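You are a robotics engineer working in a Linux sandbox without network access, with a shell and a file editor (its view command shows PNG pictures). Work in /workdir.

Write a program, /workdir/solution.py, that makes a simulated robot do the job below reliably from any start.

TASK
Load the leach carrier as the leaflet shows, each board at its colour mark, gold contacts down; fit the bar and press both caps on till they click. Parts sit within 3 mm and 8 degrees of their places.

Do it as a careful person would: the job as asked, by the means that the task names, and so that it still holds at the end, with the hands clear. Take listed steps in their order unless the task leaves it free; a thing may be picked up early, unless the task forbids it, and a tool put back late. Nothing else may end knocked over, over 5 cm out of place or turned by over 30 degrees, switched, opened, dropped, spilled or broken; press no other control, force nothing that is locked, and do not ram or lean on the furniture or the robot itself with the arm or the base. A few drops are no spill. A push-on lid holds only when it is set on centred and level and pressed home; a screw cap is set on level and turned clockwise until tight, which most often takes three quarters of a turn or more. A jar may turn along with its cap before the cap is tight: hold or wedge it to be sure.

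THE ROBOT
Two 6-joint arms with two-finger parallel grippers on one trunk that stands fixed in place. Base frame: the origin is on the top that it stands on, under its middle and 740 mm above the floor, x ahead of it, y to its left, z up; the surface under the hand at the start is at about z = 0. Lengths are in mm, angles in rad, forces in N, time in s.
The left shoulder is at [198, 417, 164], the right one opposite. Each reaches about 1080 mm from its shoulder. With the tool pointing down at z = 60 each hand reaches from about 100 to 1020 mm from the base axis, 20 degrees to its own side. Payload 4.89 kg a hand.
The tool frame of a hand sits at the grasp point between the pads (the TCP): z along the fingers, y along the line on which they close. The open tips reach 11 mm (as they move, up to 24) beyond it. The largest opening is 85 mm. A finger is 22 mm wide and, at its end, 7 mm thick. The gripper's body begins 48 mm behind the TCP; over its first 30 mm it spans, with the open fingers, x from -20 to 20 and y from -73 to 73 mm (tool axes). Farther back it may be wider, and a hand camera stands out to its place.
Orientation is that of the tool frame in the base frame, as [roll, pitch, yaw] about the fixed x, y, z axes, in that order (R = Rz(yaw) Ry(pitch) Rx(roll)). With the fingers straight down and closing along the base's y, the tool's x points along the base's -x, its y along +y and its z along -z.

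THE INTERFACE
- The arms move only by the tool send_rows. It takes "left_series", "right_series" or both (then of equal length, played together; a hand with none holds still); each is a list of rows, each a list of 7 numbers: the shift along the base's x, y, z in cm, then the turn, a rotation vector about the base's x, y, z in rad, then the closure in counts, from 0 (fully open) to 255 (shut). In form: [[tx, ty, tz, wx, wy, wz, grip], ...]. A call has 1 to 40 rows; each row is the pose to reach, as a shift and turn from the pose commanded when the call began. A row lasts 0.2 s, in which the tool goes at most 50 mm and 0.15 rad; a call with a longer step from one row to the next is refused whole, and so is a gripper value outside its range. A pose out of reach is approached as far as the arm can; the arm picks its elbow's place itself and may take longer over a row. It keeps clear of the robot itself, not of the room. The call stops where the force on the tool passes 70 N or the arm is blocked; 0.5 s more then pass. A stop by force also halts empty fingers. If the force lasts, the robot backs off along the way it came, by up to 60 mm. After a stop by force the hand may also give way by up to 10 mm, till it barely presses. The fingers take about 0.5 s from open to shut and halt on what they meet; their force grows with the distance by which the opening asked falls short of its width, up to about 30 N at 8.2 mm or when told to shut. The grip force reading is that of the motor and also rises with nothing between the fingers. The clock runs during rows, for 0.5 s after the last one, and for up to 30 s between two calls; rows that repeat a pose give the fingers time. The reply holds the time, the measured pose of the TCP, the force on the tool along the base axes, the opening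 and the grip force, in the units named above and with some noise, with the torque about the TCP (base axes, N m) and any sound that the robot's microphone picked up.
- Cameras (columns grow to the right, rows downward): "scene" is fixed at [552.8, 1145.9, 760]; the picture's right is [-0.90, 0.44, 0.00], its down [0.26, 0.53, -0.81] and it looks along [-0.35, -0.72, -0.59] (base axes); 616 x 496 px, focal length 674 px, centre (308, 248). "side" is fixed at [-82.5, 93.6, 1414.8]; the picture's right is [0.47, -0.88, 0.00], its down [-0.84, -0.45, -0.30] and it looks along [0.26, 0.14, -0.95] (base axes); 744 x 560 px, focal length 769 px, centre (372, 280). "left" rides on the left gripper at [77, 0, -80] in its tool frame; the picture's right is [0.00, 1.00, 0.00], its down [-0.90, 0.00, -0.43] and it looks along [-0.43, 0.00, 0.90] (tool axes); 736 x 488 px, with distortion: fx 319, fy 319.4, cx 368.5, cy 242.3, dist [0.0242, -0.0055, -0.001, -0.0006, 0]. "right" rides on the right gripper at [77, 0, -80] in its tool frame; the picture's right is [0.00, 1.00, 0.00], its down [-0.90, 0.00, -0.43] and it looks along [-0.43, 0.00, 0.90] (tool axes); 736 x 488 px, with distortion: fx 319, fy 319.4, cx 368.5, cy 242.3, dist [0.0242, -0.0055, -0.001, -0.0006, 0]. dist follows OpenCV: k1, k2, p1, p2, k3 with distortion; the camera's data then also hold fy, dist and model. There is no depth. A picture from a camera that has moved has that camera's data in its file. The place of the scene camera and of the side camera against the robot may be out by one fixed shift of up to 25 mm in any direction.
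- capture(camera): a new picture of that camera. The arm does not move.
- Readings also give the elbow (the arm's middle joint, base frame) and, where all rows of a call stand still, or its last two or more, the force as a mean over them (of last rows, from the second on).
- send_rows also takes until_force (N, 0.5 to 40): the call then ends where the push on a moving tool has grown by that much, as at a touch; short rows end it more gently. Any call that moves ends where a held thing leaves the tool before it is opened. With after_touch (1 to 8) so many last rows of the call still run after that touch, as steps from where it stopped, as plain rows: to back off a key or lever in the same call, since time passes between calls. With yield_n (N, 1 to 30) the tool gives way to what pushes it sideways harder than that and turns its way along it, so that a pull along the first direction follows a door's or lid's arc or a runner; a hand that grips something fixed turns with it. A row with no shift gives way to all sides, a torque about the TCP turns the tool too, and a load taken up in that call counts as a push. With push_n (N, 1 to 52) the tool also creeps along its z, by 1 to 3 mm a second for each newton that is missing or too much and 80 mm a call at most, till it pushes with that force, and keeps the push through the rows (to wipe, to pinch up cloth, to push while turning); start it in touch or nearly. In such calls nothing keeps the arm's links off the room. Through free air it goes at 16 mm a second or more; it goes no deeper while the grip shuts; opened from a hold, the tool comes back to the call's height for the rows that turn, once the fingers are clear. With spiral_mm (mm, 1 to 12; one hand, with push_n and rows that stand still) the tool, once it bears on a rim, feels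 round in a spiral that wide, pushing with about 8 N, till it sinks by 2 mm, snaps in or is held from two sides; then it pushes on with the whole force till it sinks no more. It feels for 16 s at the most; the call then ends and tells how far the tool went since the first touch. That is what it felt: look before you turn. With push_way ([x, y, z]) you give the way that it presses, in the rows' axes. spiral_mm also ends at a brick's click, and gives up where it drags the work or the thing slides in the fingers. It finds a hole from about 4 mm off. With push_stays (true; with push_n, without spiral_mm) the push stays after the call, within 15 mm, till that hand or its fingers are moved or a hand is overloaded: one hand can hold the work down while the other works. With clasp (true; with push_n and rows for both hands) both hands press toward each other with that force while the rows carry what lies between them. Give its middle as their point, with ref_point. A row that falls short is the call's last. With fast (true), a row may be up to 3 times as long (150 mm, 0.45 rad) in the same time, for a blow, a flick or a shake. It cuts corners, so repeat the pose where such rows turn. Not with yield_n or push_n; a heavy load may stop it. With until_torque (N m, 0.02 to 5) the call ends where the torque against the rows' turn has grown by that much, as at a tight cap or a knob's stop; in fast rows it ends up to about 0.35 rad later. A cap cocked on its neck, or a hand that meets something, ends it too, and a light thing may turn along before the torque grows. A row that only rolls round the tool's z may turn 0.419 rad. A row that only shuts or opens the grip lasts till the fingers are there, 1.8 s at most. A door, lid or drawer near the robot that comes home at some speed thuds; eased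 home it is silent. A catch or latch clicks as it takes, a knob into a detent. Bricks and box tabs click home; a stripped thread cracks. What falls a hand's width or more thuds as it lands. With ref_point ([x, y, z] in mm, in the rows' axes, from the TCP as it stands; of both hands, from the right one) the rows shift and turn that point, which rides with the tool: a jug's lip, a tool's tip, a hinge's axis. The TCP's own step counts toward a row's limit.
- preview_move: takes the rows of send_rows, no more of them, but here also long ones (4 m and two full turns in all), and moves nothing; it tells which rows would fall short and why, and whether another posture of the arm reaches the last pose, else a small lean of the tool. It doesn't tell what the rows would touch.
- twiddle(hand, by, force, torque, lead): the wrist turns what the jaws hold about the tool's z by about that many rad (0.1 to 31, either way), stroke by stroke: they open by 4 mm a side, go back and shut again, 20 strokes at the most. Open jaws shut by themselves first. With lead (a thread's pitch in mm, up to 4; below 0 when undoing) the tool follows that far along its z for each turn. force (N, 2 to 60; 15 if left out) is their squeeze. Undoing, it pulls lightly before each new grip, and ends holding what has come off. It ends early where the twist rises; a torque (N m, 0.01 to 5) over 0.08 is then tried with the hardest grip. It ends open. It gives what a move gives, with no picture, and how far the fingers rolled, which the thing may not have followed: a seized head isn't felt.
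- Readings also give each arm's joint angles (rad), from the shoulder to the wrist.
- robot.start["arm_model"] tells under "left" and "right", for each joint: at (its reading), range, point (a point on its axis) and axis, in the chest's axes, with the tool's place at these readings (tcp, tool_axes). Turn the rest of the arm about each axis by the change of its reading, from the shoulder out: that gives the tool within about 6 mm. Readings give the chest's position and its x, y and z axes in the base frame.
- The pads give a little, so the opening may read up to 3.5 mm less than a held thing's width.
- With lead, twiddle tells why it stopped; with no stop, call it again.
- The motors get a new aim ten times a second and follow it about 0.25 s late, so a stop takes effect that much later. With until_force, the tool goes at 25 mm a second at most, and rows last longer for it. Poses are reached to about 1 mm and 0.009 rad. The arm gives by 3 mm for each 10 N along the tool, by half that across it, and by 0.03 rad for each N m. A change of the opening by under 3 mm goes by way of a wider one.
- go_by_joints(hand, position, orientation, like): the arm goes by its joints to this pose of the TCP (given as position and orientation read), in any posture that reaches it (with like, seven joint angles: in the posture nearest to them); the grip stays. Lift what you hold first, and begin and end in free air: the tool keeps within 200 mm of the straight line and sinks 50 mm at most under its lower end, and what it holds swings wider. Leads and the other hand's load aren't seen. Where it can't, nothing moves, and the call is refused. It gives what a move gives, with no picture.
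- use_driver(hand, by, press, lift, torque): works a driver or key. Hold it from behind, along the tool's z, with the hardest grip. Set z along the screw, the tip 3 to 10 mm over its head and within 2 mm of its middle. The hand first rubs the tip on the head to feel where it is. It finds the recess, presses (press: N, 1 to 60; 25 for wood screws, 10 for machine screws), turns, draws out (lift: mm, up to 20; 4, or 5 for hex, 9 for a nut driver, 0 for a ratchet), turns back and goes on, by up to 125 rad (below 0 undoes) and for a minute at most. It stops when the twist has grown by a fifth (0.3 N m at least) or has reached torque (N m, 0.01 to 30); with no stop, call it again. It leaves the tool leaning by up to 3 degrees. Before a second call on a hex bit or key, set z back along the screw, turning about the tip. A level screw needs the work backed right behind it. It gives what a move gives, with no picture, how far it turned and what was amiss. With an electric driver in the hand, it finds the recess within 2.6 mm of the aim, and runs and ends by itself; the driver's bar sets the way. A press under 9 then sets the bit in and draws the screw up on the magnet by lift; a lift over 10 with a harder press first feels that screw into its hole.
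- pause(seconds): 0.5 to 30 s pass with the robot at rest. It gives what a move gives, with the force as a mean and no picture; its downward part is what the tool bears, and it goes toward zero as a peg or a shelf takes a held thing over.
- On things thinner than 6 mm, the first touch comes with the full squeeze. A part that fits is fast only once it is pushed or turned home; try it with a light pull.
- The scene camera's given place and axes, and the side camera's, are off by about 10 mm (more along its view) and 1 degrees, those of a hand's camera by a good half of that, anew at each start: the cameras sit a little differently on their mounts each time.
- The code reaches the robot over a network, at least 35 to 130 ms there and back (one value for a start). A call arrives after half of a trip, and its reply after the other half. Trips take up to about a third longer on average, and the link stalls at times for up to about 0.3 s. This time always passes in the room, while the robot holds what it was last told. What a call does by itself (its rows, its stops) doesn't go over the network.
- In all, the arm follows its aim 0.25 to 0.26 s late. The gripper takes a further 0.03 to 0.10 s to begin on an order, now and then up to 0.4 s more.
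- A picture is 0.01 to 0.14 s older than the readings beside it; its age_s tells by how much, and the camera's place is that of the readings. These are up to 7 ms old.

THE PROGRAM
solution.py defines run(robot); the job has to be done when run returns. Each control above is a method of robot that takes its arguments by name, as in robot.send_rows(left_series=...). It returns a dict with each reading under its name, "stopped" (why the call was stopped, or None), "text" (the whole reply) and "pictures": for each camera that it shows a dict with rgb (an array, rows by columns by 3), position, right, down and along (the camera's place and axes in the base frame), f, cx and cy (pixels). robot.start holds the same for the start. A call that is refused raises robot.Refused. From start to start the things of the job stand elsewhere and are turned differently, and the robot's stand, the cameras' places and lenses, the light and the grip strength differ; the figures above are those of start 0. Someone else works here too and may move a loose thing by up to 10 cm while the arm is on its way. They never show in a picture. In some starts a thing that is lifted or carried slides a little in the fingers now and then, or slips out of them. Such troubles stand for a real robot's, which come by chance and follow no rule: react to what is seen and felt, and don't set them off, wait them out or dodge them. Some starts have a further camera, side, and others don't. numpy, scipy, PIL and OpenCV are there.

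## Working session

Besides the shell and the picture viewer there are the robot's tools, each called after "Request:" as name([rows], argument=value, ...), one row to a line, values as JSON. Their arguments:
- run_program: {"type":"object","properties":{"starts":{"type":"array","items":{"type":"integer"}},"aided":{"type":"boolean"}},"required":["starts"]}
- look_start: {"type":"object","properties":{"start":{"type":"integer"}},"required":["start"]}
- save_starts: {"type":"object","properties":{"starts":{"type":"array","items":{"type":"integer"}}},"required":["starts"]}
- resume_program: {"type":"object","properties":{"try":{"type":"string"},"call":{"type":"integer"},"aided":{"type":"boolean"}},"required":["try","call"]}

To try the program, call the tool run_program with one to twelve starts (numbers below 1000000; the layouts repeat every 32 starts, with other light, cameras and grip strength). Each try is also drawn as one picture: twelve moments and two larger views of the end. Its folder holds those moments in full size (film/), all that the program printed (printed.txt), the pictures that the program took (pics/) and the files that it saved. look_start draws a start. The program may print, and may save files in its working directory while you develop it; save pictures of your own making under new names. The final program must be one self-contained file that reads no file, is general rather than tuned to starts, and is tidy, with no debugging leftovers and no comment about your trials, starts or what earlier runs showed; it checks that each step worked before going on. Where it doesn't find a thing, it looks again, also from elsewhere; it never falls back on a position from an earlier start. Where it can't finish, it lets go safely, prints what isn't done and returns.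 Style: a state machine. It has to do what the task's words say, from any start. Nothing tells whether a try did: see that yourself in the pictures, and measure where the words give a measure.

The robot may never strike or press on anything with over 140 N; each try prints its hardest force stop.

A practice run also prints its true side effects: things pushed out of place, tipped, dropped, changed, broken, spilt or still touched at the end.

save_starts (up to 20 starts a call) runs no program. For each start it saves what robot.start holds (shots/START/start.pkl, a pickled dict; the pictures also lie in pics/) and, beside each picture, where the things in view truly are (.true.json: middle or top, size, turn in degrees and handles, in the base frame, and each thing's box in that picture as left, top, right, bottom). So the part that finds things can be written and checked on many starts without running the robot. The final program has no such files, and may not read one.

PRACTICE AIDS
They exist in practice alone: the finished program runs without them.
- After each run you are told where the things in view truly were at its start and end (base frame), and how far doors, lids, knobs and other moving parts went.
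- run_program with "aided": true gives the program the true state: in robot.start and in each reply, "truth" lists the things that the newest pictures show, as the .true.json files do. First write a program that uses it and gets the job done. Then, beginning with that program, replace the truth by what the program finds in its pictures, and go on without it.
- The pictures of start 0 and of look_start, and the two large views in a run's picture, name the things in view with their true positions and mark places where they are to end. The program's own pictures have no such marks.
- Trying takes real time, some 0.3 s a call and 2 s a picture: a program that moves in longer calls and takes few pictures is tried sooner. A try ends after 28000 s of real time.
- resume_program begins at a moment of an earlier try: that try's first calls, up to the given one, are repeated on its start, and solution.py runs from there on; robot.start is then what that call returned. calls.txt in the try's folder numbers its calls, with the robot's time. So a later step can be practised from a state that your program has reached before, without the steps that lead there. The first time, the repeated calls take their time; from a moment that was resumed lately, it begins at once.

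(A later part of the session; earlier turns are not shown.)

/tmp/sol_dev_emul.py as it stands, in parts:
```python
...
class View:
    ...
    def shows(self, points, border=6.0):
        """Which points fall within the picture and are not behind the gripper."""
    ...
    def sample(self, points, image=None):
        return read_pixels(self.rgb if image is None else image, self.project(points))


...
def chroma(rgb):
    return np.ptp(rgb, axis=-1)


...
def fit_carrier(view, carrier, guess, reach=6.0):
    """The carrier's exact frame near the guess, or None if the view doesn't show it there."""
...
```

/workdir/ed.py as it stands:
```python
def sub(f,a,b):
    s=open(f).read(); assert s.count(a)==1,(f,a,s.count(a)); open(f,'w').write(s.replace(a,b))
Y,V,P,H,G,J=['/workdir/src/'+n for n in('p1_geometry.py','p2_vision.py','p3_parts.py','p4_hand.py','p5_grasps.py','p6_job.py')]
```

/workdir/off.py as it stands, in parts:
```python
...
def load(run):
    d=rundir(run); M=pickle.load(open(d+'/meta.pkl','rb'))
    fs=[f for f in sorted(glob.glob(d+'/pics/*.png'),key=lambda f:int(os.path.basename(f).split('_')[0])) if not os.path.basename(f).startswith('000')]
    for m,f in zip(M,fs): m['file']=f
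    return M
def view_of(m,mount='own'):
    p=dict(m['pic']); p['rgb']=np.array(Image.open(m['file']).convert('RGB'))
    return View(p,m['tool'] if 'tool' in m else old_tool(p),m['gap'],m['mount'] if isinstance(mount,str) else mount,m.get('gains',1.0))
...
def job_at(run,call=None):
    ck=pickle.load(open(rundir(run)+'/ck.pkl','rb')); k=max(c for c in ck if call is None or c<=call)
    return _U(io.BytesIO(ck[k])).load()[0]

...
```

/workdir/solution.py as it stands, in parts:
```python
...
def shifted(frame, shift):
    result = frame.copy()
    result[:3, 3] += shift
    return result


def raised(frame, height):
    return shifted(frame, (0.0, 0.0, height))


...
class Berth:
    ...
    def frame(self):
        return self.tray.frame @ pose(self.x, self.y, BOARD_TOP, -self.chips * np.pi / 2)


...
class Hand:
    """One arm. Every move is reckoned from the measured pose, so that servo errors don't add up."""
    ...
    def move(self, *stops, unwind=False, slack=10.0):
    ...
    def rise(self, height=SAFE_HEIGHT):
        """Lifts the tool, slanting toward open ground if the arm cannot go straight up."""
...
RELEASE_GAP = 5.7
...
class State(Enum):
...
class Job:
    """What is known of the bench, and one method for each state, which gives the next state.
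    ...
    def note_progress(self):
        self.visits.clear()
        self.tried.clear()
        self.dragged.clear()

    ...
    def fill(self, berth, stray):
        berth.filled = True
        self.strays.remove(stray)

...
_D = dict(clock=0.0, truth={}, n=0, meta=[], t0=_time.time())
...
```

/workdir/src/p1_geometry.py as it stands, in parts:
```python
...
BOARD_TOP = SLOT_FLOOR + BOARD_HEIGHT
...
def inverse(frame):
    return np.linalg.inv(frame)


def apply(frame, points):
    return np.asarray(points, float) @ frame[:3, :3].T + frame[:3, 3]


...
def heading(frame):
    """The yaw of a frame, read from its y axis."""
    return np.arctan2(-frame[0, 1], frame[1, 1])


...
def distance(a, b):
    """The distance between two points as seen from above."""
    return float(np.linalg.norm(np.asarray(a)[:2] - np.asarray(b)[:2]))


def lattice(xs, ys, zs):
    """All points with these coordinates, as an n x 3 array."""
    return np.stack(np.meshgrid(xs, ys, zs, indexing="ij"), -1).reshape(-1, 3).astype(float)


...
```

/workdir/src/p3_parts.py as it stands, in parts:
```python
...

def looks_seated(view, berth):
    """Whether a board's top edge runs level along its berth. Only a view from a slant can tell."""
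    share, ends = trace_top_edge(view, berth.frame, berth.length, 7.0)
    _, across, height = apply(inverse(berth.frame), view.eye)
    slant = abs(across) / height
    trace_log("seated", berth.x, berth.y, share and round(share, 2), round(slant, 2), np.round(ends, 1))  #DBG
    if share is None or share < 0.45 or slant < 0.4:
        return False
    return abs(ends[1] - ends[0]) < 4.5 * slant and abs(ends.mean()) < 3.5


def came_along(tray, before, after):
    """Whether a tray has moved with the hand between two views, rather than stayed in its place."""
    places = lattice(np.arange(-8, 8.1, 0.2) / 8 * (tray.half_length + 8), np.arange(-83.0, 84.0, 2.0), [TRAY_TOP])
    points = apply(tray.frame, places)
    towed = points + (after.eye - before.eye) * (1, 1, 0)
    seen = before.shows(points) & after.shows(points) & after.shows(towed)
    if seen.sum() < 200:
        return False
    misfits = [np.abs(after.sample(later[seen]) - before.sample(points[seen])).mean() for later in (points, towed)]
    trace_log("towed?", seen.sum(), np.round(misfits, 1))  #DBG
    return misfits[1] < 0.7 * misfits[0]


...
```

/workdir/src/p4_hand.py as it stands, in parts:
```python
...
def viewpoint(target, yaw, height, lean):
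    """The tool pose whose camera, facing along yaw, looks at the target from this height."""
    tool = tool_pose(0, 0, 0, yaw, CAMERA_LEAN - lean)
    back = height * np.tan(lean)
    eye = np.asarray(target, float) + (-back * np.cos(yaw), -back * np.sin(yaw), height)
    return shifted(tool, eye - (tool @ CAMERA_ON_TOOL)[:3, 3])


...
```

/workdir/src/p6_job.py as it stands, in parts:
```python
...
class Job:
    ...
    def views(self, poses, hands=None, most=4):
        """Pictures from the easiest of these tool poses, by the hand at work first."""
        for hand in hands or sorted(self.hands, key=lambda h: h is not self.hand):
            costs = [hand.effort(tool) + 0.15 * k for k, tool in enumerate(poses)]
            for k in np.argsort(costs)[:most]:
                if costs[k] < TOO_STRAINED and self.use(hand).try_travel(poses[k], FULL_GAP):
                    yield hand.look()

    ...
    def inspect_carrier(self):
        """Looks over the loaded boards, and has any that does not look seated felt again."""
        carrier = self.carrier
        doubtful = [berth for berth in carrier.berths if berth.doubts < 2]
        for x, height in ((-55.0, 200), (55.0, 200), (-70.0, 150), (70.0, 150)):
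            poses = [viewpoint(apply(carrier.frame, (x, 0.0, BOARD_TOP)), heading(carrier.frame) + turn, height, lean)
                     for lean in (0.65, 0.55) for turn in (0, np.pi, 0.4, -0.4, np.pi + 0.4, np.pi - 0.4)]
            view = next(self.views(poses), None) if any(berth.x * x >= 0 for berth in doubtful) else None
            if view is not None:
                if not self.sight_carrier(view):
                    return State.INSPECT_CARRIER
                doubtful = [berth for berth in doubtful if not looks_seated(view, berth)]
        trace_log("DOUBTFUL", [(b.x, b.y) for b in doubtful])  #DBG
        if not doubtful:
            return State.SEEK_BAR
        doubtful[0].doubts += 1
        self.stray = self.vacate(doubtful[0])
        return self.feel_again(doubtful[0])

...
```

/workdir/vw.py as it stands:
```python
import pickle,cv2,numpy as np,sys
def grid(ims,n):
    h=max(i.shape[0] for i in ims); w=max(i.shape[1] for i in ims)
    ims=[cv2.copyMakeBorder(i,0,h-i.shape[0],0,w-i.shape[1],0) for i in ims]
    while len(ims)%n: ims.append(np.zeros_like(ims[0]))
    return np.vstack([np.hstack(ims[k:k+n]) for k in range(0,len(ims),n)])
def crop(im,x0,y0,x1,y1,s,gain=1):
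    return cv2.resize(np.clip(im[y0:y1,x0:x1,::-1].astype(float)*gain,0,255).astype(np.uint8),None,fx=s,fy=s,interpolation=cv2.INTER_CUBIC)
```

View /workdir/v/a.png

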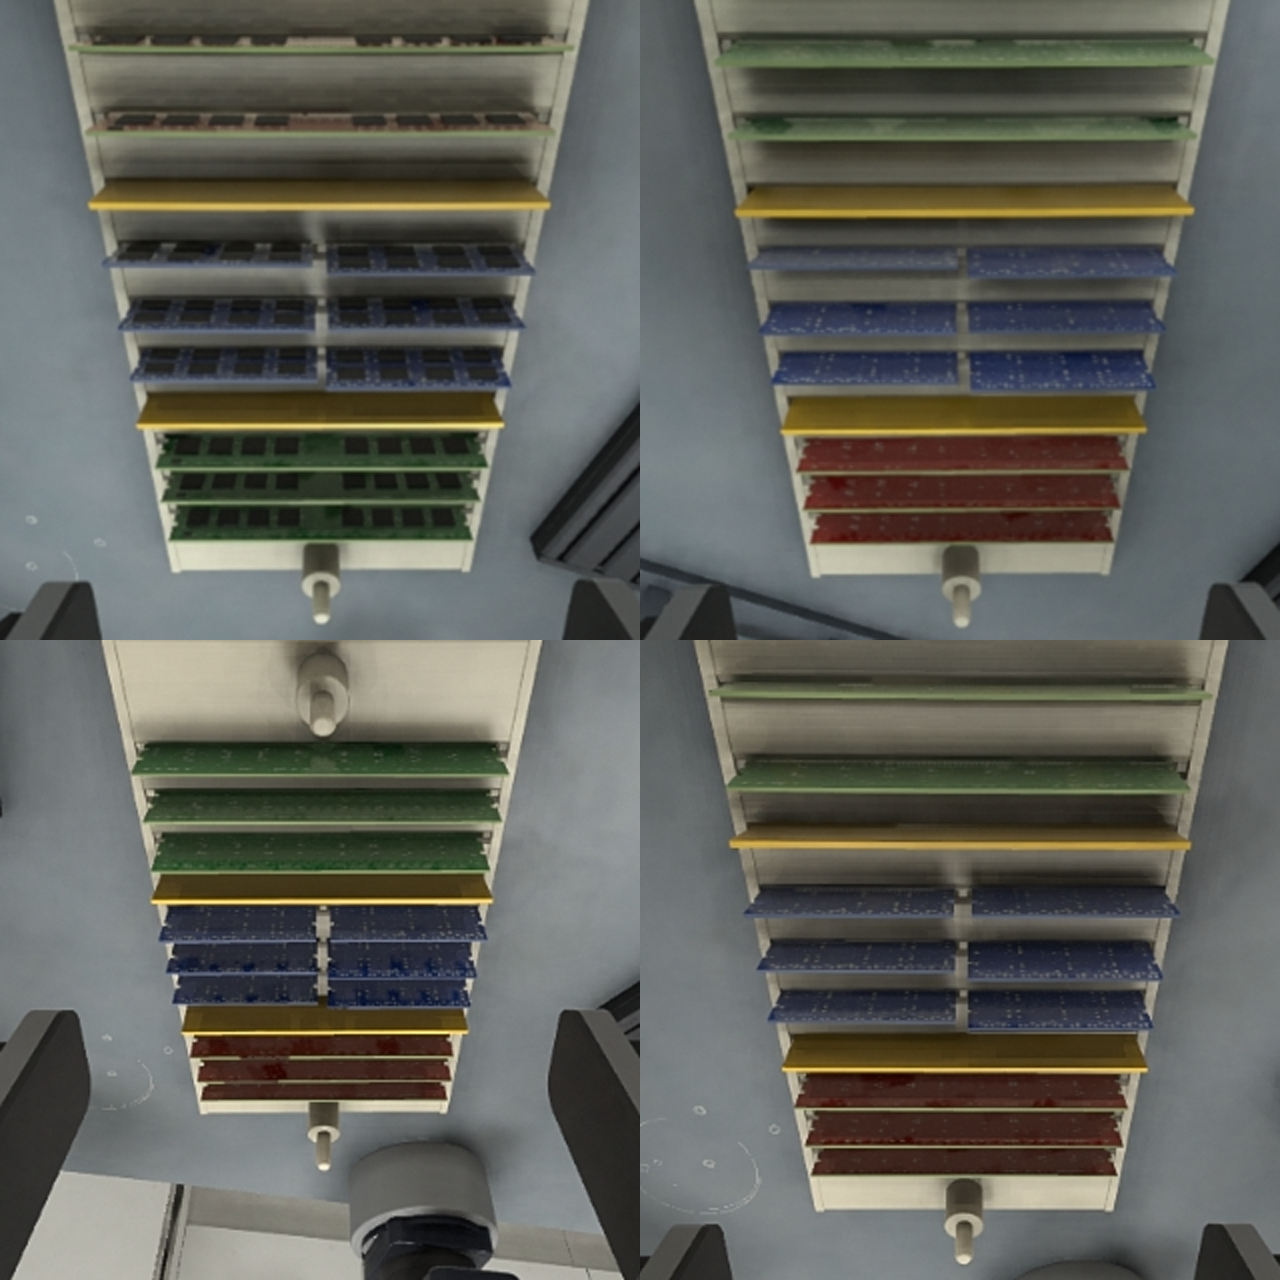

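```bash
cd /workdir; cat > /tmp/e.py <<'E'
from ed import *
s=open(P).read(); a=s.index('def looks_seated'); b=s.index('def came_along')
s=s[:a]+'''def looks_seated(view, berth):
    """Whether a board's top edge runs level along its berth, not up to a stop at one end. This shows only
    from a slant at which the edge stands out against the floor behind it."""
    _, across, height = apply(inverse(berth.frame), view.eye)
    places = lattice(np.linspace(-0.45, 0.45, 36) * berth.length, np.arange(-4.0, 4.1, 0.2), [0.0]).reshape(36, -1, 3)
    if not (0.28 < abs(across) / height < 0.72 and view.shows(apply(berth.frame, places)).all()):
        return False

    def contrast(rise):
        heights = abs(rise) / 2 + rise * places[..., :1] / berth.length
        profile = view.sample(apply(berth.frame, places + heights * (0, 0, 1))).mean(0)
        return np.linalg.norm(profile[6:] - profile[:-6], axis=1).max()

    level, tilted = (max(map(contrast, rises)) for rises in ((-2.0, 0.0, 2.0), (-10.0, -7.0, 7.0, 10.0)))
    trace_log("seated", berth.x, berth.y, round(abs(across) / height, 2), round(level, 1), round(level / tilted, 2))  #DBG
    return level > max(15.0, 1.05 * tilted)


'''+s[b:]
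open(P,'w').write(s)
sub(J,'''        for x, height in ((-55.0, 200), (55.0, 200), (-70.0, 150), (70.0, 150)):
            poses = [viewpoint(apply(carrier.frame, (x, 0.0, BOARD_TOP)), heading(carrier.frame) + turn, height, lean)
                     for lean in (0.65, 0.55) for turn in (0, np.pi, 0.4, -0.4, np.pi + 0.4, np.pi - 0.4)]
            view = next(self.views(poses), None) if any(berth.x * x >= 0 for berth in doubtful) else None
''','''        for x in (-70.0, 0.0, 70.0, 100.0, 35.0, -35.0, -100.0):
            poses = [viewpoint(apply(carrier.frame, (x, 0.0, BOARD_TOP)), heading(carrier.frame) + turn, 210, 0.48)
                     for turn in (0, np.pi, 0.4, -0.4, np.pi + 0.4, np.pi - 0.4)]
            view = next(self.views(poses), None) if any(abs(berth.x - x) < 36 for berth in doubtful) else None
''')
E
python3 /tmp/e.py; cat > t37.py <<'E'
exec(open('off.py').read())
R=[]
def trace_log(*a):
    if a[0]=='seated': R.append((run,k,*a[1:]))
for d in sorted(glob.glob(f'runs/{int(sys.argv[1]):03d}_start*')):
    run=sys.argv[1]+':'+d.split('start')[1]
    M=load(run); ks=[m['k'] for m in M if 'inspect_carrier' in m['by']][:8]
    job=job_at(run,M[ks[0]]['call'])
    for k in ks:
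        v=view_of(M[k]); f=fit_carrier(v,job.carrier,job.carrier.frame)
        if f is None: print('nofit',run,k); continue
        job.carrier.frame=f
        for b in job.carrier.berths: looks_seated(v,b)
print(len(R)); print(np.percentile([r[5] for r in R],[0,1,10,50])); print(np.percentile([r[6] for r in R],[0,1,10,50]))
for r in sorted(R,key=lambda r:r[6])[:12]: print(r)
for r in sorted(R,key=lambda r:r[5])[:6]: print(r)
E
export OMP_NUM_THREADS=1 OPENBLAS_NUM_THREADS=1; python3 t37.py 49; cat e6.py | head -80; cat m1.py
```

```text
399
[16.8   21.974 29.48  55.3  ]
[0.83  0.88  1.078 1.5  ]
('49:207', 59, 0.0, 35.9, 0.52, 36.6, 0.83)
('49:211', 71, 20.0, -35.9, 0.54, 24.6, 0.85)
('49:211', 68, 20.0, -35.9, 0.54, 26.5, 0.87)
('49:206', 68, 0.0, -35.9, 0.28, 42.9, 0.88)
('49:208', 66, 0.0, -35.9, 0.48, 31.1, 0.88)
('49:208', 66, 0.0, 35.9, 0.48, 22.6, 0.88)
('49:210', 81, 0.0, -35.9, 0.48, 27.7, 0.89)
('49:206', 63, 0.0, 35.9, 0.28, 48.5, 0.9)
('49:206', 62, -20.0, -35.9, 0.38, 23.8, 0.91)
('49:208', 62, 0.0, 35.9, 0.49, 28.4, 0.91)
('49:201', 60, 0.0, 35.9, 0.47, 16.8, 0.92)
('49:201', 63, -20.0, -35.9, 0.58, 27.4, 0.93)
('49:201', 60, 0.0, 35.9, 0.47, 16.8, 0.92)
('49:201', 60, 0.0, -35.9, 0.47, 20.0, 1.0)
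('49:206', 62, -20.0, 35.9, 0.38, 20.3, 1.29)
('49:201', 60, 20.0, 35.9, 0.57, 20.7, 1.07)
('49:210', 81, 0.0, 35.9, 0.48, 22.0, 1.25)
('49:206', 66, 0.0, -35.9, 0.47, 22.5, 1.15)
# emulated drops (dev only): MODES cycles through kinds of drop for the first pick of each board
_rise=Hand.rise; _ck=checkpoint; _E=dict(k=0,state=None)
def tr(name=None):
    for q in _D['truth'] or []:
        if (q['tilt']>7 or (q['centre'][2] not in (23,24,29) and 'bar' not in q['name'])): trace_log('   T',q['name'][:6],q['centre'],q['yaw'],q['tilt'],q['foot_top_z'])
def checkpoint(job,state):
    _E['job'],_E['state']=job,state
    if state.name.endswith('STRAY') and state is not State.FIND_STRAY: tr()
    _ck(job,state)
def rise(self,height=SAFE_HEIGHT):
    job=_E.get('job')
    if self.holding and not _E.get('busy') and _E['state'] is State.PICK_BOARD and job.visits[State.INSERT_BOARD]==0 and job.visits[State.FIND_STRAY]==0:
        _E['busy']=True
        rng=_E.setdefault('rng',np.random.default_rng(int(abs(job.carrier.centre[0]))+SEED))
        mode=MODES[_E['k']%len(MODES)]; _E['k']+=1
        src=job.transfer.source; T=self.tool; trace_log('EMULATE',mode,src.colour)
        if mode=='lean':
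            nb=[b for b in src.tray.berths if b.filled and abs(abs(b.x-src.x)-22)<1 and abs(b.y-src.y)<40]
            s=np.sign(nb[rng.integers(len(nb))].x-src.x) if nb else rng.choice([-1,1])
            F=src.tray.frame@pose(src.x,0,16.5)
            self.move(raised(T,14)); self.move(raised(F@pose(pitch=0.45*s)@inverse(F)@raised(T,8.5),4.0))
        elif mode=='drop': self.move(raised(T,rng.uniform(25,70))@pose(0,rng.uniform(-4,4),0,0,0,rng.uniform(-.1,.1)))
        elif mode=='bench':
            _rise(self); self.try_travel(tool_pose(*(job.carrier.centre[:2]+(rng.uniform(120,190),rng.uniform(-160,160))),115,rng.uniform(-1,1)))
        elif mode=='carrier':
            _rise(self); self.travel(raised(job.transfer.target.frame@job.transfer.grasp,rng.uniform(40,65))@pose(0,rng.uniform(-10,10),0,rng.uniform(-.1,.1)))
        elif mode=='way':
            _rise(self); st=self.route(raised(job.transfer.target.frame@job.transfer.grasp,68)); P=self._path(st[:-1] or st,42,.13,True)
            n=int(rng.uniform(.15,.9)*len(P))+1
            self._send(P[:n][:38]); 
        _E['busy']=False
        if mode:
            self.set_gap(14); self.set_gap(0); raise Dropped(self.tool)
    _rise(self,height)
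Hand.rise=rise
def resume(robot,job,state):
    return job,state
MODES=[None]*2+['way','drop','carrier','way','lean','carrier','drop','way','carrier','bench','way','drop']+[None]*9; SEED=3
_D['cap']=2200
```

```bash
cd /workdir; cat build.py; cat > e13.py <<'E'
# boards let go off their place on purpose and not reseated; all inspection views taken (dev only)
_rng=np.random.default_rng(5)
_ins=Job.insert_board
_hbs=held_board_shift
def held_board_shift(view,frame,length):
    s=_hbs(view,frame,length)
    return s
_sg=Hand.set_gap
def set_gap(self,gap):
    job=_D.get('job')
    if gap==RELEASE_GAP and self.holding and job.transfer.target.colour!='yellow' and _rng.random()<0.5:
        self.move(raised(shifted(self.tool,job.transfer.target.frame[:3,0]*_rng.choice([-2.5,2.5])),1.0))
    _sg(self,gap)
Hand.set_gap=set_gap
def check_board(self):
    self.fill(self.transfer.target,self.stray); self.note_progress(); self.hand.rise(); return State.CHOOSE_BOARD
Job.check_board=check_board
def inspect_carrier(self):
    carrier=self.carrier
    for x in (-70.0, 0.0, 70.0, 100.0, 35.0, -35.0, -100.0):
      for t0 in (0,np.pi):
        poses = [viewpoint(apply(carrier.frame, (x, 0.0, BOARD_TOP)), heading(carrier.frame) + t0+turn, 210, 0.48) for turn in (0, 0.4, -0.4)]
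        next(self.views(poses,[self.hand]), None)
    return State.END
Job.inspect_carrier=inspect_carrier
E
python3 build.py e13.py; tail -3 solution.py
```

```text
import glob,sys,re
s=''.join(open(f).read() for f in sorted(glob.glob('/workdir/src/p*.py')))
if 'final' in sys.argv:
    s=''.join(l for l in s.splitlines(True) if not l.rstrip().endswith('#DBG'))
    assert 'trace_log' not in s and 'checkpoint' not in s
else:
    s+=open('/workdir/dev_tail.py').read()
    for a in sys.argv[1:]: s+='\n'+open(a).read()
compile(s,'solution.py','exec')
open('/workdir/solution.py','w').write(s); print(len(s.splitlines()),'lines')
2725 lines
        next(self.views(poses,[self.hand]), None)
    return State.END
Job.inspect_carrier=inspect_carrier
```

Request:
run_program(starts=[201,207,208,1], aided=true)

```text
start 201: the program ran to its end; ended at 639 s after 421 calls; force stops 0; side effects: none; picture: runs/050_start201/film.png
truly, at the start (base frame, mm): leach carrier middle [276.0, 138.0, 29.0], turned 22.0 degrees; green desktop board middle [305.0, 445.0, 23.0], turned -2.0 degrees; green desktop board middle [302.0, 357.0, 23.0], turned -2.0 degrees; green desktop board middle [267.0, -45.0, 23.0], turned 1.0 degrees; yellow divider middle [303.0, 379.0, 23.0], turned -2.0 degrees; blue laptop board middle [268.0, 424.0, 23.0], turned -2.0 degrees; blue laptop board middle [340.0, 422.0, 23.0], turned -2.0 degrees; blue laptop board middle [230.0, -23.0, 23.0], turned 1.0 degrees; blue laptop board middle [302.0, -22.0, 23.0], turned 1.0 degrees; blue laptop board middle [232.0, -111.0, 23.0], turned 1.0 degrees; blue laptop board middle [304.0, -110.0, 23.0], turned 1.0 degrees; yellow divider middle [267.0, -67.0, 23.0], turned 1.0 degrees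; red desktop board middle [306.0, 467.0, 23.0], turned -2.0 degrees; red desktop board middle [304.0, 401.0, 23.0], turned -2.0 degrees; red desktop board middle [267.0, -89.0, 23.0], turned 1.0 degrees; grey clamp bar middle [493.0, 100.0, 24.0], turned -95.0 degrees
truly, at the end (base frame, mm): leach carrier middle [276.0, 138.0, 29.0], turned 22.0 degrees; green desktop board middle [184.0, 99.0, 23.0], turned 112.0 degrees; green desktop board middle [221.0, 116.0, 23.0], turned 112.0 degrees; green desktop board middle [202.0, 108.0, 23.0], turned 112.0 degrees; yellow divider middle [239.0, 122.0, 23.0], turned -68.0 degrees; blue laptop board middle [270.0, 99.0, 27.0], turned 113.0 degrees; blue laptop board middle [281.0, 178.0, 27.0], turned 113.0 degrees; blue laptop board middle [308.0, 111.0, 23.0], turned 112.0 degrees; blue laptop board middle [290.0, 104.0, 23.0], turned 112.0 degrees; blue laptop board middle [263.0, 170.0, 23.0], turned 112.0 degrees; blue laptop board middle [244.0, 163.0, 23.0], turned 112.0 degrees; yellow divider middle [313.0, 153.0, 23.0], turned 112.0 degrees; red desktop board middle [349.0, 170.0, 27.0], turned 112.0 degrees; red desktop board middle [331.0, 160.0, 23.0], turned 112.0 degrees; red desktop board middle [368.0, 175.0, 23.0], turned 112.0 degrees; grey clamp bar middle [493.0, 100.0, 24.0], turned -95.0 degrees
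Not done: the bar, 2 cap(s)
calls 421 pics 74 real 375

start 207: the program ran to its end; ended at 651 s after 443 calls; force stops 0; side effects: none; picture: runs/050_start207/film.png
truly, at the start (base frame, mm): leach carrier middle [237.0, 116.0, 29.0], turned -79.0 degrees; green desktop board middle [256.0, 423.0, 23.0], turned -5.0 degrees; green desktop board middle [249.0, 335.0, 23.0], turned -5.0 degrees; green desktop board middle [393.0, -110.0, 23.0], turned 4.0 degrees; yellow divider middle [251.0, 357.0, 23.0], turned -5.0 degrees; blue laptop board middle [218.0, 404.0, 23.0], turned -5.0 degrees; blue laptop board middle [290.0, 398.0, 23.0], turned -5.0 degrees; blue laptop board middle [356.0, -90.0, 23.0], turned 4.0 degrees; blue laptop board middle [428.0, -85.0, 23.0], turned 4.0 degrees; blue laptop board middle [362.0, -178.0, 23.0], turned 4.0 degrees; blue laptop board middle [434.0, -173.0, 23.0], turned 4.0 degrees; yellow divider middle [395.0, -132.0, 23.0], turned 4.0 degrees; red desktop board middle [258.0, 445.0, 23.0], turned -5.0 degrees; red desktop board middle [252.0, 379.0, 23.0], turned -5.0 degrees; red desktop board middle [396.0, -154.0, 23.0], turned 4.0 degrees; grey clamp bar middle [406.0, 97.0, 24.0], turned 77.0 degrees
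truly, at the end (base frame, mm): leach carrier middle [238.0, 116.0, 29.0], turned -79.0 degrees; green desktop board middle [224.0, 195.0, 23.0], turned 11.0 degrees; green desktop board middle [227.0, 174.0, 23.0], turned 11.0 degrees; green desktop board middle [220.0, 214.0, 23.0], turned 11.0 degrees; yellow divider middle [245.0, 76.0, 23.0], turned -169.0 degrees; blue laptop board middle [204.0, 109.0, 27.0], turned 11.0 degrees; blue laptop board middle [198.0, 130.0, 23.0], turned 11.0 degrees; blue laptop board middle [269.0, 142.0, 23.0], turned 11.0 degrees; blue laptop board middle [277.0, 103.0, 23.0], turned 11.0 degrees; blue laptop board middle [206.0, 90.0, 23.0], turned 11.0 degrees; blue laptop board middle [276.0, 123.0, 28.0], turned 10.0 degrees; yellow divider middle [230.0, 155.0, 23.0], turned 11.0 degrees; red desktop board middle [250.0, 57.0, 27.0], turned 11.0 degrees; red desktop board middle [253.0, 38.0, 23.0], turned 11.0 degrees; red desktop board middle [258.0, 17.0, 23.0], turned 11.0 degrees; grey clamp bar middle [406.0, 97.0, 24.0], turned 77.0 degrees
Not done: the bar, 2 cap(s)
calls 443 pics 73 real 383

start 208: the program ran to its end; ended at 675 s after 453 calls; force stops 0; side effects: none; picture: runs/050_start208/film.png
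truly, at the start (base frame, mm): leach carrier middle [225.0, 114.0, 29.0], turned -78.0 degrees; green desktop board middle [349.0, 430.0, 23.0], turned 3.0 degrees; green desktop board middle [353.0, 342.0, 23.0], turned 3.0 degrees; green desktop board middle [323.0, -130.0, 23.0], turned 0.0 degrees; yellow divider middle [352.0, 364.0, 23.0], turned 3.0 degrees; blue laptop board middle [314.0, 406.0, 23.0], turned 3.0 degrees; blue laptop board middle [386.0, 410.0, 23.0], turned 3.0 degrees; blue laptop board middle [287.0, -108.0, 23.0], turned 0.0 degrees; blue laptop board middle [359.0, -108.0, 23.0], turned 0.0 degrees; blue laptop board middle [287.0, -196.0, 23.0], turned 0.0 degrees; blue laptop board middle [359.0, -196.0, 23.0], turned 0.0 degrees; yellow divider middle [323.0, -152.0, 23.0], turned 0.0 degrees; red desktop board middle [348.0, 452.0, 23.0], turned 3.0 degrees; red desktop board middle [351.0, 386.0, 23.0], turned 3.0 degrees; red desktop board middle [323.0, -174.0, 23.0], turned 0.0 degrees; grey clamp bar middle [426.0, 124.0, 24.0], turned -87.0 degrees
truly, at the end (base frame, mm): leach carrier middle [171.0, 170.0, 29.0], turned -78.0 degrees; green desktop board middle [158.0, 229.0, 23.0], turned 12.0 degrees; green desktop board middle [154.0, 248.0, 23.0], turned 12.0 degrees; green desktop board middle [151.0, 267.0, 23.0], turned 13.0 degrees; yellow divider middle [181.0, 131.0, 23.0], turned 12.0 degrees; blue laptop board middle [133.0, 182.0, 27.0], turned 13.0 degrees; blue laptop board middle [210.0, 158.0, 27.0], turned 13.0 degrees; blue laptop board middle [203.0, 197.0, 23.0], turned 13.0 degrees; blue laptop board middle [209.0, 178.0, 28.0], turned 12.0 degrees; blue laptop board middle [134.0, 162.0,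 28.0], turned 13.0 degrees; blue laptop board middle [141.0, 143.0, 27.0], turned 12.0 degrees; yellow divider middle [164.0, 209.0, 23.0], turned -168.0 degrees; red desktop board middle [186.0, 112.0, 27.0], turned 13.0 degrees; red desktop board middle [188.0, 91.0, 23.0], turned 12.0 degrees; red desktop board middle [193.0, 72.0, 23.0], turned 12.0 degrees; grey clamp bar middle [426.0, 124.0, 24.0], turned -87.0 degrees
CALIBRATE: the left camera could not be calibrated
Not done: the bar, 2 cap(s)
calls 453 pics 78 real 403

start 1: the program ran to its end; ended at 573 s after 436 calls; force stops 0; side effects: none; picture: runs/050_start1/film.png
truly, at the start (base frame, mm): leach carrier middle [328.0, 133.0, 29.0], turned -89.0 degrees; green desktop board middle [331.0, 401.0, 23.0], turned 1.0 degrees; green desktop board middle [333.0, 313.0, 23.0], turned 1.0 degrees; green desktop board middle [283.0, -88.0, 23.0], turned -11.0 degrees; yellow divider middle [332.0, 335.0, 23.0], turned 1.0 degrees; blue laptop board middle [295.0, 378.0, 23.0], turned 1.0 degrees; blue laptop board middle [367.0, 380.0, 23.0], turned 1.0 degrees; blue laptop board middle [252.0, -60.0, 23.0], turned -11.0 degrees; blue laptop board middle [323.0, -73.0, 23.0], turned -11.0 degrees; blue laptop board middle [236.0, -147.0, 23.0], turned -11.0 degrees; blue laptop board middle [306.0, -160.0, 23.0], turned -11.0 degrees; yellow divider middle [279.0, -110.0, 23.0], turned -11.0 degrees; red desktop board middle [330.0, 423.0, 23.0], turned 1.0 degrees; red desktop board middle [332.0, 357.0, 23.0], turned 1.0 degrees; red desktop board middle [275.0, -132.0, 23.0], turned -11.0 degrees; grey clamp bar middle [460.0, 123.0, 24.0], turned -84.0 degrees
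truly, at the end (base frame, mm): leach carrier middle [328.0, 133.0, 29.0], turned -89.0 degrees; green desktop board middle [328.0, 212.0, 23.0], turned 1.0 degrees; green desktop board middle [327.0, 193.0, 23.0], turned 1.0 degrees; green desktop board middle [327.0, 233.0, 23.0], turned 1.0 degrees; yellow divider middle [328.0, 175.0, 23.0], turned 1.0 degrees; blue laptop board middle [366.0, 134.0, 28.0], turned 1.0 degrees; blue laptop board middle [363.0, 154.0, 26.0], turned 0.0 degrees; blue laptop board middle [364.0, 114.0, 23.0], turned 1.0 degrees; blue laptop board middle [292.0, 153.0, 26.0], turned 1.0 degrees; blue laptop board middle [292.0, 113.0, 23.0], turned 0.0 degrees; blue laptop board middle [292.0, 133.0, 23.0], turned 1.0 degrees; yellow divider middle [329.0, 95.0, 23.0], turned 1.0 degrees; red desktop board middle [330.0, 73.0, 27.0], turned 1.0 degrees; red desktop board middle [330.0, 53.0, 23.0], turned 1.0 degrees; red desktop board middle [329.0, 33.0, 23.0], turned 1.0 degrees; grey clamp bar middle [460.0, 123.0, 24.0], turned -84.0 degrees
PICK_BOARD: the fingers met something on their way to a part
Not done: the bar, 2 cap(s)
calls 436 pics 75 real 350
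```

```bash
cd /workdir; export OMP_NUM_THREADS=1 OPENBLAS_NUM_THREADS=1; cat > t38.py <<'E'
exec(open('off.py').read())
def trace_log(*a): pass
D=[]
for d in sorted(glob.glob('runs/049_start*')+glob.glob('runs/050_start*')):
    run=str(int(d[5:8]))+':'+d.split('start')[1]
    M=load(run); ks=[m['k'] for m in M if 'inspect_carrier' in m['by']][:(14 if run[0]=='5' else 5)]
    job=job_at(run,M[ks[0]]['call'])
    for k in ks:
        v=view_of(M[k]); f=fit_carrier(v,job.carrier,job.carrier.frame)
        if f is None: print('nofit',run,k)
        else: job.carrier.frame=f
        for b in job.carrier.berths:
            z=23
            if M[k]['truth']:
                q=min(M[k]['truth'],key=lambda q:distance(q['centre'],b.frame[:3,3])+100*('board' not in q['name'] and 'div' not in q['name'])); z=q['centre'][2]
            _,across,height=apply(inverse(b.frame),v.eye)
            places=lattice(np.linspace(-0.45,0.45,36)*b.length,np.arange(-8.0,8.1,0.2)*-np.sign(across),[0.0]).reshape(36,-1,3)
            if not(0.25<abs(across)/height<0.8 and v.shows(apply(b.frame,places)).all()): continue
            S={r:v.sample(apply(b.frame,places+(abs(r)/2+r*places[...,:1]/b.length)*(0,0,1))) for r in(-10,-7,-2,0,2,7,10)}
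            D.append(dict(run=run,k=k,x=b.x,y=b.y,c=b.colour,z=z,slant=abs(across)/height,S=S))
pickle.dump(D,open('/tmp/seat.pkl','wb')); print(len(D),sum(d['z']>24 for d in D))
E
python3 t38.py; cat > t39.py <<'E'
import pickle,numpy as np
D=pickle.load(open('/tmp/seat.pkl','rb'))
def sat(s): return np.ptp(s,axis=-1)/(s.max(-1)+10)*100
def logc(s): l=np.log(np.maximum(s,0)+10); return (l-l.mean(-1,keepdims=True))*100
F={'rgb':lambda s,a,b:np.linalg.norm(s.mean(0)[a+6:b+6]-s.mean(0)[a:b],axis=1).max(),
 'sat':lambda s,a,b:(sat(s).mean(0)[a:b]-sat(s).mean(0)[a+6:b+6]).max(),
 'chroma':lambda s,a,b:(np.ptp(s,axis=-1).mean(0)[a:b]-np.ptp(s,axis=-1).mean(0)[a+6:b+6]).max(),
 'logc':lambda s,a,b:np.linalg.norm(logc(s).mean(0)[a+6:b+6]-logc(s).mean(0)[a:b],axis=1).max(),
 'medrgb':lambda s,a,b:np.linalg.norm(np.median(s[:,a+6:b+6]-s[:,a:b],0),axis=1).max(),
 'q25':lambda s,a,b:np.percentile(np.linalg.norm(s[:,a+6:b+6]-s[:,a:b],axis=2),25,axis=0).max(),
 'qchr':lambda s,a,b:np.percentile(np.ptp(s[:,a:b],axis=-1)-np.ptp(s[:,a+6:b+6],axis=-1),30,axis=0).max(),
}
for n,f in F.items():
  for a,b in((20,55),(24,55)):
    r=[]
    for d in D:
        if not .28<d['slant']<.72: continue
        lv=max(f(d['S'][k],a,b) for k in(-2,0,2)); t=max(f(d['S'][k],a,b) for k in(-10,-7,7,10)); r.append((d['z']>24,lv,lv/max(t,1)))
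    r=np.array(r); p=r[r[:,0]==1]; g=r[r[:,0]==0]
    print(n,a,len(g),len(p),'good',np.percentile(g[:,2],[0,1,5,20]).round(2),'lv',np.percentile(g[:,1],[0,1,5]).round(1),'| raised',np.percentile(p[:,2],[50,90,97,100]).round(2))
E
python3 t39.py
```

```text
690 110
rgb 20 470 85 good [0.78 0.9  1.02 1.23] lv [16.8 22.3 27.8] | raised [0.79 1.1  1.28 1.45]
rgb 24 470 85 good [0.59 0.89 1.02 1.25] lv [16.8 22.3 27.6] | raised [0.79 1.1  1.28 1.45]
sat 20 470 85 good [1.02 1.09 1.26 1.58] lv [3.3 6.  7.3] | raised [0.54 0.77 0.91 1.55]
sat 24 470 85 good [1.02 1.11 1.26 1.59] lv [3.3 5.7 7.2] | raised [0.53 0.77 0.91 1.55]
chroma 20 470 85 good [-0.05  1.09  1.22  1.53] lv [-0.1  4.1  7.6] | raised [0.5  0.93 0.99 1.06]
chroma 24 470 85 good [-0.05  1.09  1.22  1.54] lv [-0.1  4.1  7.5] | raised [0.5  0.93 0.99 1.06]
logc 20 470 85 good [0.47 0.62 0.74 1.17] lv [6.3 7.  8.4] | raised [0.77 0.94 1.02 1.42]
logc 24 470 85 good [0.47 0.61 0.74 1.17] lv [6.3 6.7 8.4] | raised [0.77 0.94 1.02 1.42]
medrgb 20 470 85 good [0.74 0.86 1.   1.19] lv [17.9 22.  29.1] | raised [0.81 1.03 1.21 1.24]
medrgb 24 470 85 good [0.71 0.83 1.   1.2 ] lv [17.9 22.  28.7] | raised [0.84 1.03 1.21 1.24]
q25 20 470 85 good [0.9  0.95 1.08 1.38] lv [14.1 16.9 23. ] | raised [0.8  1.12 1.33 1.51]
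q25 24 470 85 good [0.81 0.95 1.08 1.38] lv [14.1 16.9 22.8] | raised [0.8  1.12 1.33 1.51]
qchr 20 470 85 good [-0.86  1.05  1.29  1.9 ] lv [-0.9  3.5  7. ] | raised [0.36 0.92 1.   1.14]
qchr 24 470 85 good [-0.86  1.05  1.3   1.9 ] lv [-0.9  3.5  7. ] | raised [0.36 0.92 1.   1.14]
```

```bash
cd /workdir; export OMP_NUM_THREADS=1 OPENBLAS_NUM_THREADS=1; cat > /tmp/e.py <<'E'
from ed import *
sub(P,'''    places = lattice(np.linspace(-0.45, 0.45, 36) * berth.length, np.arange(-4.0, 4.1, 0.2), [0.0]).reshape(36, -1, 3)
''','''    ys = np.sign(across) * np.arange(4.0, -4.1, -0.2)
    places = lattice(np.linspace(-0.45, 0.45, 36) * berth.length, ys, [0.0]).reshape(36, -1, 3)
''')
sub(P,'''        profile = view.sample(apply(berth.frame, places + heights * (0, 0, 1))).mean(0)
        return np.linalg.norm(profile[6:] - profile[:-6], axis=1).max()
''','''        profile = chroma(view.sample(apply(berth.frame, places + heights * (0, 0, 1)))).mean(0)
        return np.max(profile[:-6] - profile[6:])
''')
sub(P,"round(level / tilted, 2))","round(level / max(tilted, 1), 2))")
sub(P,"    return level > max(15.0, 1.05 * tilted)","    return level > max(4.0, 1.15 * tilted)")
sub(P,"the edge stands out against the floor behind it.","the tinted edge stands out against the floor behind it.")
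E
python3 /tmp/e.py; cat > t40.py <<'E'
exec(open('off.py').read())
def trace_log(*a): pass
for d in sorted(glob.glob('runs/050_start*')):
    run=str(int(d[5:8]))+':'+d.split('start')[1]
    M=load(run); ks=[m['k'] for m in M if 'inspect_carrier' in m['by']]
    job=job_at(run,M[ks[0]]['call'])
    for sel in (ks[0::2],ks[1::2]):
        doubt=list(job.carrier.berths); n=[]
        for k in sel:
            v=view_of(M[k]); f=fit_carrier(v,job.carrier,job.carrier.frame)
            if f is not None: job.carrier.frame=f
            doubt=[b for b in doubt if not looks_seated(v,b)]; n.append(len(doubt))
        Z=lambda b:min(M[k]['truth'],key=lambda q:distance(q['centre'],b.frame[:3,3])+100*('board' not in q['name'] and 'div' not in q['name']))['centre'][2]
        print(run,n,'doubt z',[Z(b) for b in doubt],'missed',[Z(b) for b in job.carrier.berths if b not in doubt and Z(b)>23])
E
python3 t40.py; python3 t37.py 49 | head -12; grep -n "CALIB" -B2 -A12 runs/050_start208/log.txt | cut -c1-160 | head -5
```

```text
50:1 [10, 7, 5, 4, 4, 4, 4] doubt z [26.0, 26.0, 28.0, 27.0] missed []
50:1 [10, 6, 4, 4, 4, 4, 4] doubt z [26.0, 26.0, 28.0, 27.0] missed []
50:201 [9, 5, 3, 3, 3, 3, 3] doubt z [27.0, 27.0, 27.0] missed []
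50:201 [11, 6, 5, 4, 4, 4, 3] doubt z [27.0, 27.0, 27.0] missed []
50:207 [10, 6, 3, 3, 3, 3, 3] doubt z [27.0, 28.0, 27.0] missed []
50:207 [9, 6, 4, 4, 4, 4, 3] doubt z [27.0, 28.0, 27.0] missed []
50:208 [11, 9, 7, 7, 7, 7] doubt z [23.0, 27.0, 28.0, 28.0, 27.0, 27.0, 27.0] missed []
50:208 [11, 9, 9, 9, 8, 6] doubt z [27.0, 28.0, 28.0, 27.0, 27.0, 27.0] missed []
399
[ 6.4    9.388 11.8   16.9  ]
[1.16  1.22  1.728 2.71 ]
('49:208', 62, -40.0, 0.0, 0.29, 66.6, 1.16)
('49:208', 61, 40.0, 0.0, 0.29, 64.5, 1.19)
('49:209', 78, -40.0, 0.0, 0.29, 80.1, 1.19)
('49:202', 59, -40.0, 0.0, 0.29, 66.7, 1.2)
('49:206', 61, 40.0, 0.0, 0.28, 75.4, 1.22)
('49:209', 81, -40.0, 0.0, 0.29, 76.7, 1.22)
('49:203', 71, -40.0, 0.0, 0.3, 76.7, 1.23)
('49:208', 66, -40.0, 0.0, 0.29, 70.3, 1.23)
('49:207', 64, -40.0, 0.0, 0.31, 77.1, 1.25)
4-    9.1 #5 PIC 0 left ['views', 'overviews']
5-    9.1 spot 1.8 [226.5 109.3] -78.0
6:    9.1 == CALIBRATE after call 5
7-   13.4 #7  mv l 14 [323.4, 122.0, 217.1] F [0.4, -0.2, -0.4] [0.01, 0.04, 0.03] gap 85.2 0.0   
8-   13.4 #8 PIC 1 left ['views', 'calibrate']
```

```bash
cd /workdir; cat > e14.py <<'E'
# boards let go off their place on purpose and not felt at first (dev only)
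_rng=np.random.default_rng(7); _sg=Hand.set_gap; _cb=Job.check_board
def _early(job): return not any(b.doubts for b in job.carrier.berths) and job.visits[State.FIND_STRAY]==0
def set_gap(self,gap):
    job=_D.get('job')
    if gap==RELEASE_GAP and self.holding and _early(job) and job.transfer.target.colour!='yellow' and _rng.random()<0.5:
        self.move(raised(shifted(self.tool,job.transfer.target.frame[:3,0]*_rng.choice([-3.0,3.0])),1.0))
    _sg(self,gap)
Hand.set_gap=set_gap
def check_board(self):
    if not _early(self): return _cb(self)
    self.fill(self.transfer.target,self.stray); self.note_progress(); self.hand.rise(); return State.CHOOSE_BOARD
Job.check_board=check_board
E
python3 build.py e14.py
```

```text
2714 lines
```

Request:
run_program(starts=[208,2,7], aided=true)

```text
start 208: the program ran to its end; ended at 917 s after 623 calls; force stops 0; side effects: none; picture: runs/051_start208/film.png
truly, at the start (base frame, mm): leach carrier middle [225.0, 114.0, 29.0], turned -78.0 degrees; green desktop board middle [349.0, 430.0, 23.0], turned 3.0 degrees; green desktop board middle [353.0, 342.0, 23.0], turned 3.0 degrees; green desktop board middle [323.0, -130.0, 23.0], turned 0.0 degrees; yellow divider middle [352.0, 364.0, 23.0], turned 3.0 degrees; blue laptop board middle [314.0, 406.0, 23.0], turned 3.0 degrees; blue laptop board middle [386.0, 410.0, 23.0], turned 3.0 degrees; blue laptop board middle [287.0, -108.0, 23.0], turned 0.0 degrees; blue laptop board middle [359.0, -108.0, 23.0], turned 0.0 degrees; blue laptop board middle [287.0, -196.0, 23.0], turned 0.0 degrees; blue laptop board middle [359.0, -196.0, 23.0], turned 0.0 degrees; yellow divider middle [323.0, -152.0, 23.0], turned 0.0 degrees; red desktop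 board middle [348.0, 452.0, 23.0], turned 3.0 degrees; red desktop board middle [351.0, 386.0, 23.0], turned 3.0 degrees; red desktop board middle [323.0, -174.0, 23.0], turned 0.0 degrees; grey clamp bar middle [426.0, 124.0, 24.0], turned -87.0 degrees
truly, at the end (base frame, mm): leach carrier middle [225.0, 114.0, 29.0], turned -78.0 degrees; green desktop board middle [209.0, 191.0, 23.0], turned 12.0 degrees; green desktop board middle [212.0, 173.0, 23.0], turned 12.0 degrees; green desktop board middle [205.0, 212.0, 23.0], turned 12.0 degrees; yellow divider middle [217.0, 153.0, 23.0], turned 12.0 degrees; blue laptop board middle [195.0, 87.0, 23.0], turned 12.0 degrees; blue laptop board middle [257.0, 141.0, 23.0], turned 12.0 degrees; blue laptop board middle [265.0, 102.0, 23.0], turned 12.0 degrees; blue laptop board middle [262.0, 121.0, 23.0], turned 12.0 degrees; blue laptop board middle [190.0, 107.0, 23.0], turned 12.0 degrees; blue laptop board middle [186.0, 127.0, 23.0], turned 12.0 degrees; yellow divider middle [235.0, 75.0, 23.0], turned -168.0 degrees; red desktop board middle [237.0, 55.0, 23.0], turned 12.0 degrees; red desktop board middle [243.0, 36.0, 23.0], turned 12.0 degrees; red desktop board middle [246.0, 16.0, 23.0], turned 12.0 degrees; grey clamp bar middle [225.0, 113.0, 63.0], turned -78.0 degrees
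READ_RACKS: not all boards were found
PICK_CAP: the fingers missed a part
The carrier is loaded and closed.
calls 623 pics 101 real 601

start 2: the program ran to its end; ended at 874 s after 649 calls; force stops 0; side effects: none; picture: runs/051_start2/film.png
truly, at the start (base frame, mm): leach carrier middle [317.0, 129.0, 29.0], turned -90.0 degrees; green desktop board middle [314.0, 415.0, 23.0], turned 3.0 degrees; green desktop board middle [319.0, 327.0, 23.0], turned 3.0 degrees; green desktop board middle [421.0, -94.0, 23.0], turned 14.0 degrees; yellow divider middle [318.0, 349.0, 23.0], turned 3.0 degrees; blue laptop board middle [280.0, 391.0, 23.0], turned 3.0 degrees; blue laptop board middle [352.0, 395.0, 23.0], turned 3.0 degrees; blue laptop board middle [380.0, -81.0, 23.0], turned 14.0 degrees; blue laptop board middle [450.0, -64.0, 23.0], turned 14.0 degrees; blue laptop board middle [401.0, -166.0, 23.0], turned 14.0 degrees; blue laptop board middle [471.0, -149.0, 23.0], turned 14.0 degrees; yellow divider middle [426.0, -115.0, 23.0], turned 14.0 degrees; red desktop board middle [313.0, 437.0, 23.0], turned 3.0 degrees; red desktop board middle [317.0, 371.0, 23.0], turned 3.0 degrees; red desktop board middle [431.0, -136.0, 23.0], turned 14.0 degrees; grey clamp bar middle [469.0, 143.0, 24.0], turned -77.0 degrees
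truly, at the end (base frame, mm): leach carrier middle [317.0, 129.0, 29.0], turned -90.0 degrees; green desktop board middle [318.0, 210.0, 23.0], turned 0.0 degrees; green desktop board middle [317.0, 189.0, 23.0], turned 0.0 degrees; green desktop board middle [317.0, 230.0, 23.0], turned 0.0 degrees; yellow divider middle [317.0, 169.0, 23.0], turned 0.0 degrees; blue laptop board middle [280.0, 150.0, 23.0], turned 0.0 degrees; blue laptop board middle [354.0, 149.0, 23.0], turned 0.0 degrees; blue laptop board middle [282.0, 110.0, 23.0], turned 0.0 degrees; blue laptop board middle [352.0, 109.0, 23.0], turned 0.0 degrees; blue laptop board middle [280.0, 130.0, 23.0], turned 0.0 degrees; blue laptop board middle [352.0, 130.0, 23.0], turned 0.0 degrees; yellow divider middle [317.0, 91.0, 23.0], turned 0.0 degrees; red desktop board middle [318.0, 69.0, 23.0], turned 0.0 degrees; red desktop board middle [316.0, 49.0, 23.0], turned 0.0 degrees; red desktop board middle [318.0, 29.0, 23.0], turned 0.0 degrees; grey clamp bar middle [317.0, 130.0, 63.0], turned -90.0 degrees
PICK_BOARD: a part slipped out of the fingers
The carrier is loaded and closed.
calls 649 pics 107 real 588

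start 7: the program ran to its end; ended at 900 s after 673 calls; force stops 0; side effects: none; picture: runs/051_start7/film.png
truly, at the start (base frame, mm): leach carrier middle [252.0, 116.0, 29.0], turned -64.0 degrees; green desktop board middle [363.0, 439.0, 23.0], turned 4.0 degrees; green desktop board middle [369.0, 352.0, 23.0], turned 4.0 degrees; green desktop board middle [357.0, -125.0, 23.0], turned 20.0 degrees; yellow divider middle [368.0, 373.0, 23.0], turned 4.0 degrees; blue laptop board middle [329.0, 415.0, 23.0], turned 4.0 degrees; blue laptop board middle [401.0, 420.0, 23.0], turned 4.0 degrees; blue laptop board middle [315.0, -116.0, 23.0], turned 20.0 degrees; blue laptop board middle [383.0, -92.0, 23.0], turned 20.0 degrees; blue laptop board middle [345.0, -199.0, 23.0], turned 20.0 degrees; blue laptop board middle [413.0, -175.0, 23.0], turned 20.0 degrees; yellow divider middle [364.0, -146.0, 23.0], turned 20.0 degrees; red desktop board middle [362.0, 461.0, 23.0], turned 4.0 degrees; red desktop board middle [366.0, 395.0, 23.0], turned 4.0 degrees; red desktop board middle [372.0, -166.0, 23.0], turned 20.0 degrees; grey clamp bar middle [437.0, 166.0, 24.0], turned -86.0 degrees
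truly, at the end (base frame, mm): leach carrier middle [252.0, 116.0, 29.0], turned -64.0 degrees; green desktop board middle [217.0, 188.0, 23.0], turned 26.0 degrees; green desktop board middle [226.0, 170.0, 23.0], turned 26.0 degrees; green desktop board middle [208.0, 206.0, 23.0], turned 27.0 degrees; yellow divider middle [234.0, 151.0, 23.0], turned 26.0 degrees; blue laptop board middle [285.0, 133.0, 23.0], turned 26.0 degrees; blue laptop board middle [276.0, 150.0, 23.0], turned 26.0 degrees; blue laptop board middle [211.0, 117.0, 23.0], turned 27.0 degrees; blue laptop board middle [293.0, 113.0, 23.0], turned 27.0 degrees; blue laptop board middle [220.0, 100.0, 23.0], turned -154.0 degrees; blue laptop board middle [229.0, 81.0, 23.0], turned -154.0 degrees; yellow divider middle [270.0, 80.0, 23.0], turned 26.0 degrees; red desktop board middle [278.0, 62.0, 23.0], turned 26.0 degrees; red desktop board middle [288.0, 45.0, 23.0], turned 26.0 degrees; red desktop board middle [296.0, 26.0, 23.0], turned 27.0 degrees; grey clamp bar middle [252.0, 115.0, 63.0], turned -64.0 degrees
The carrier is loaded and closed.
calls 673 pics 98 real 596
```

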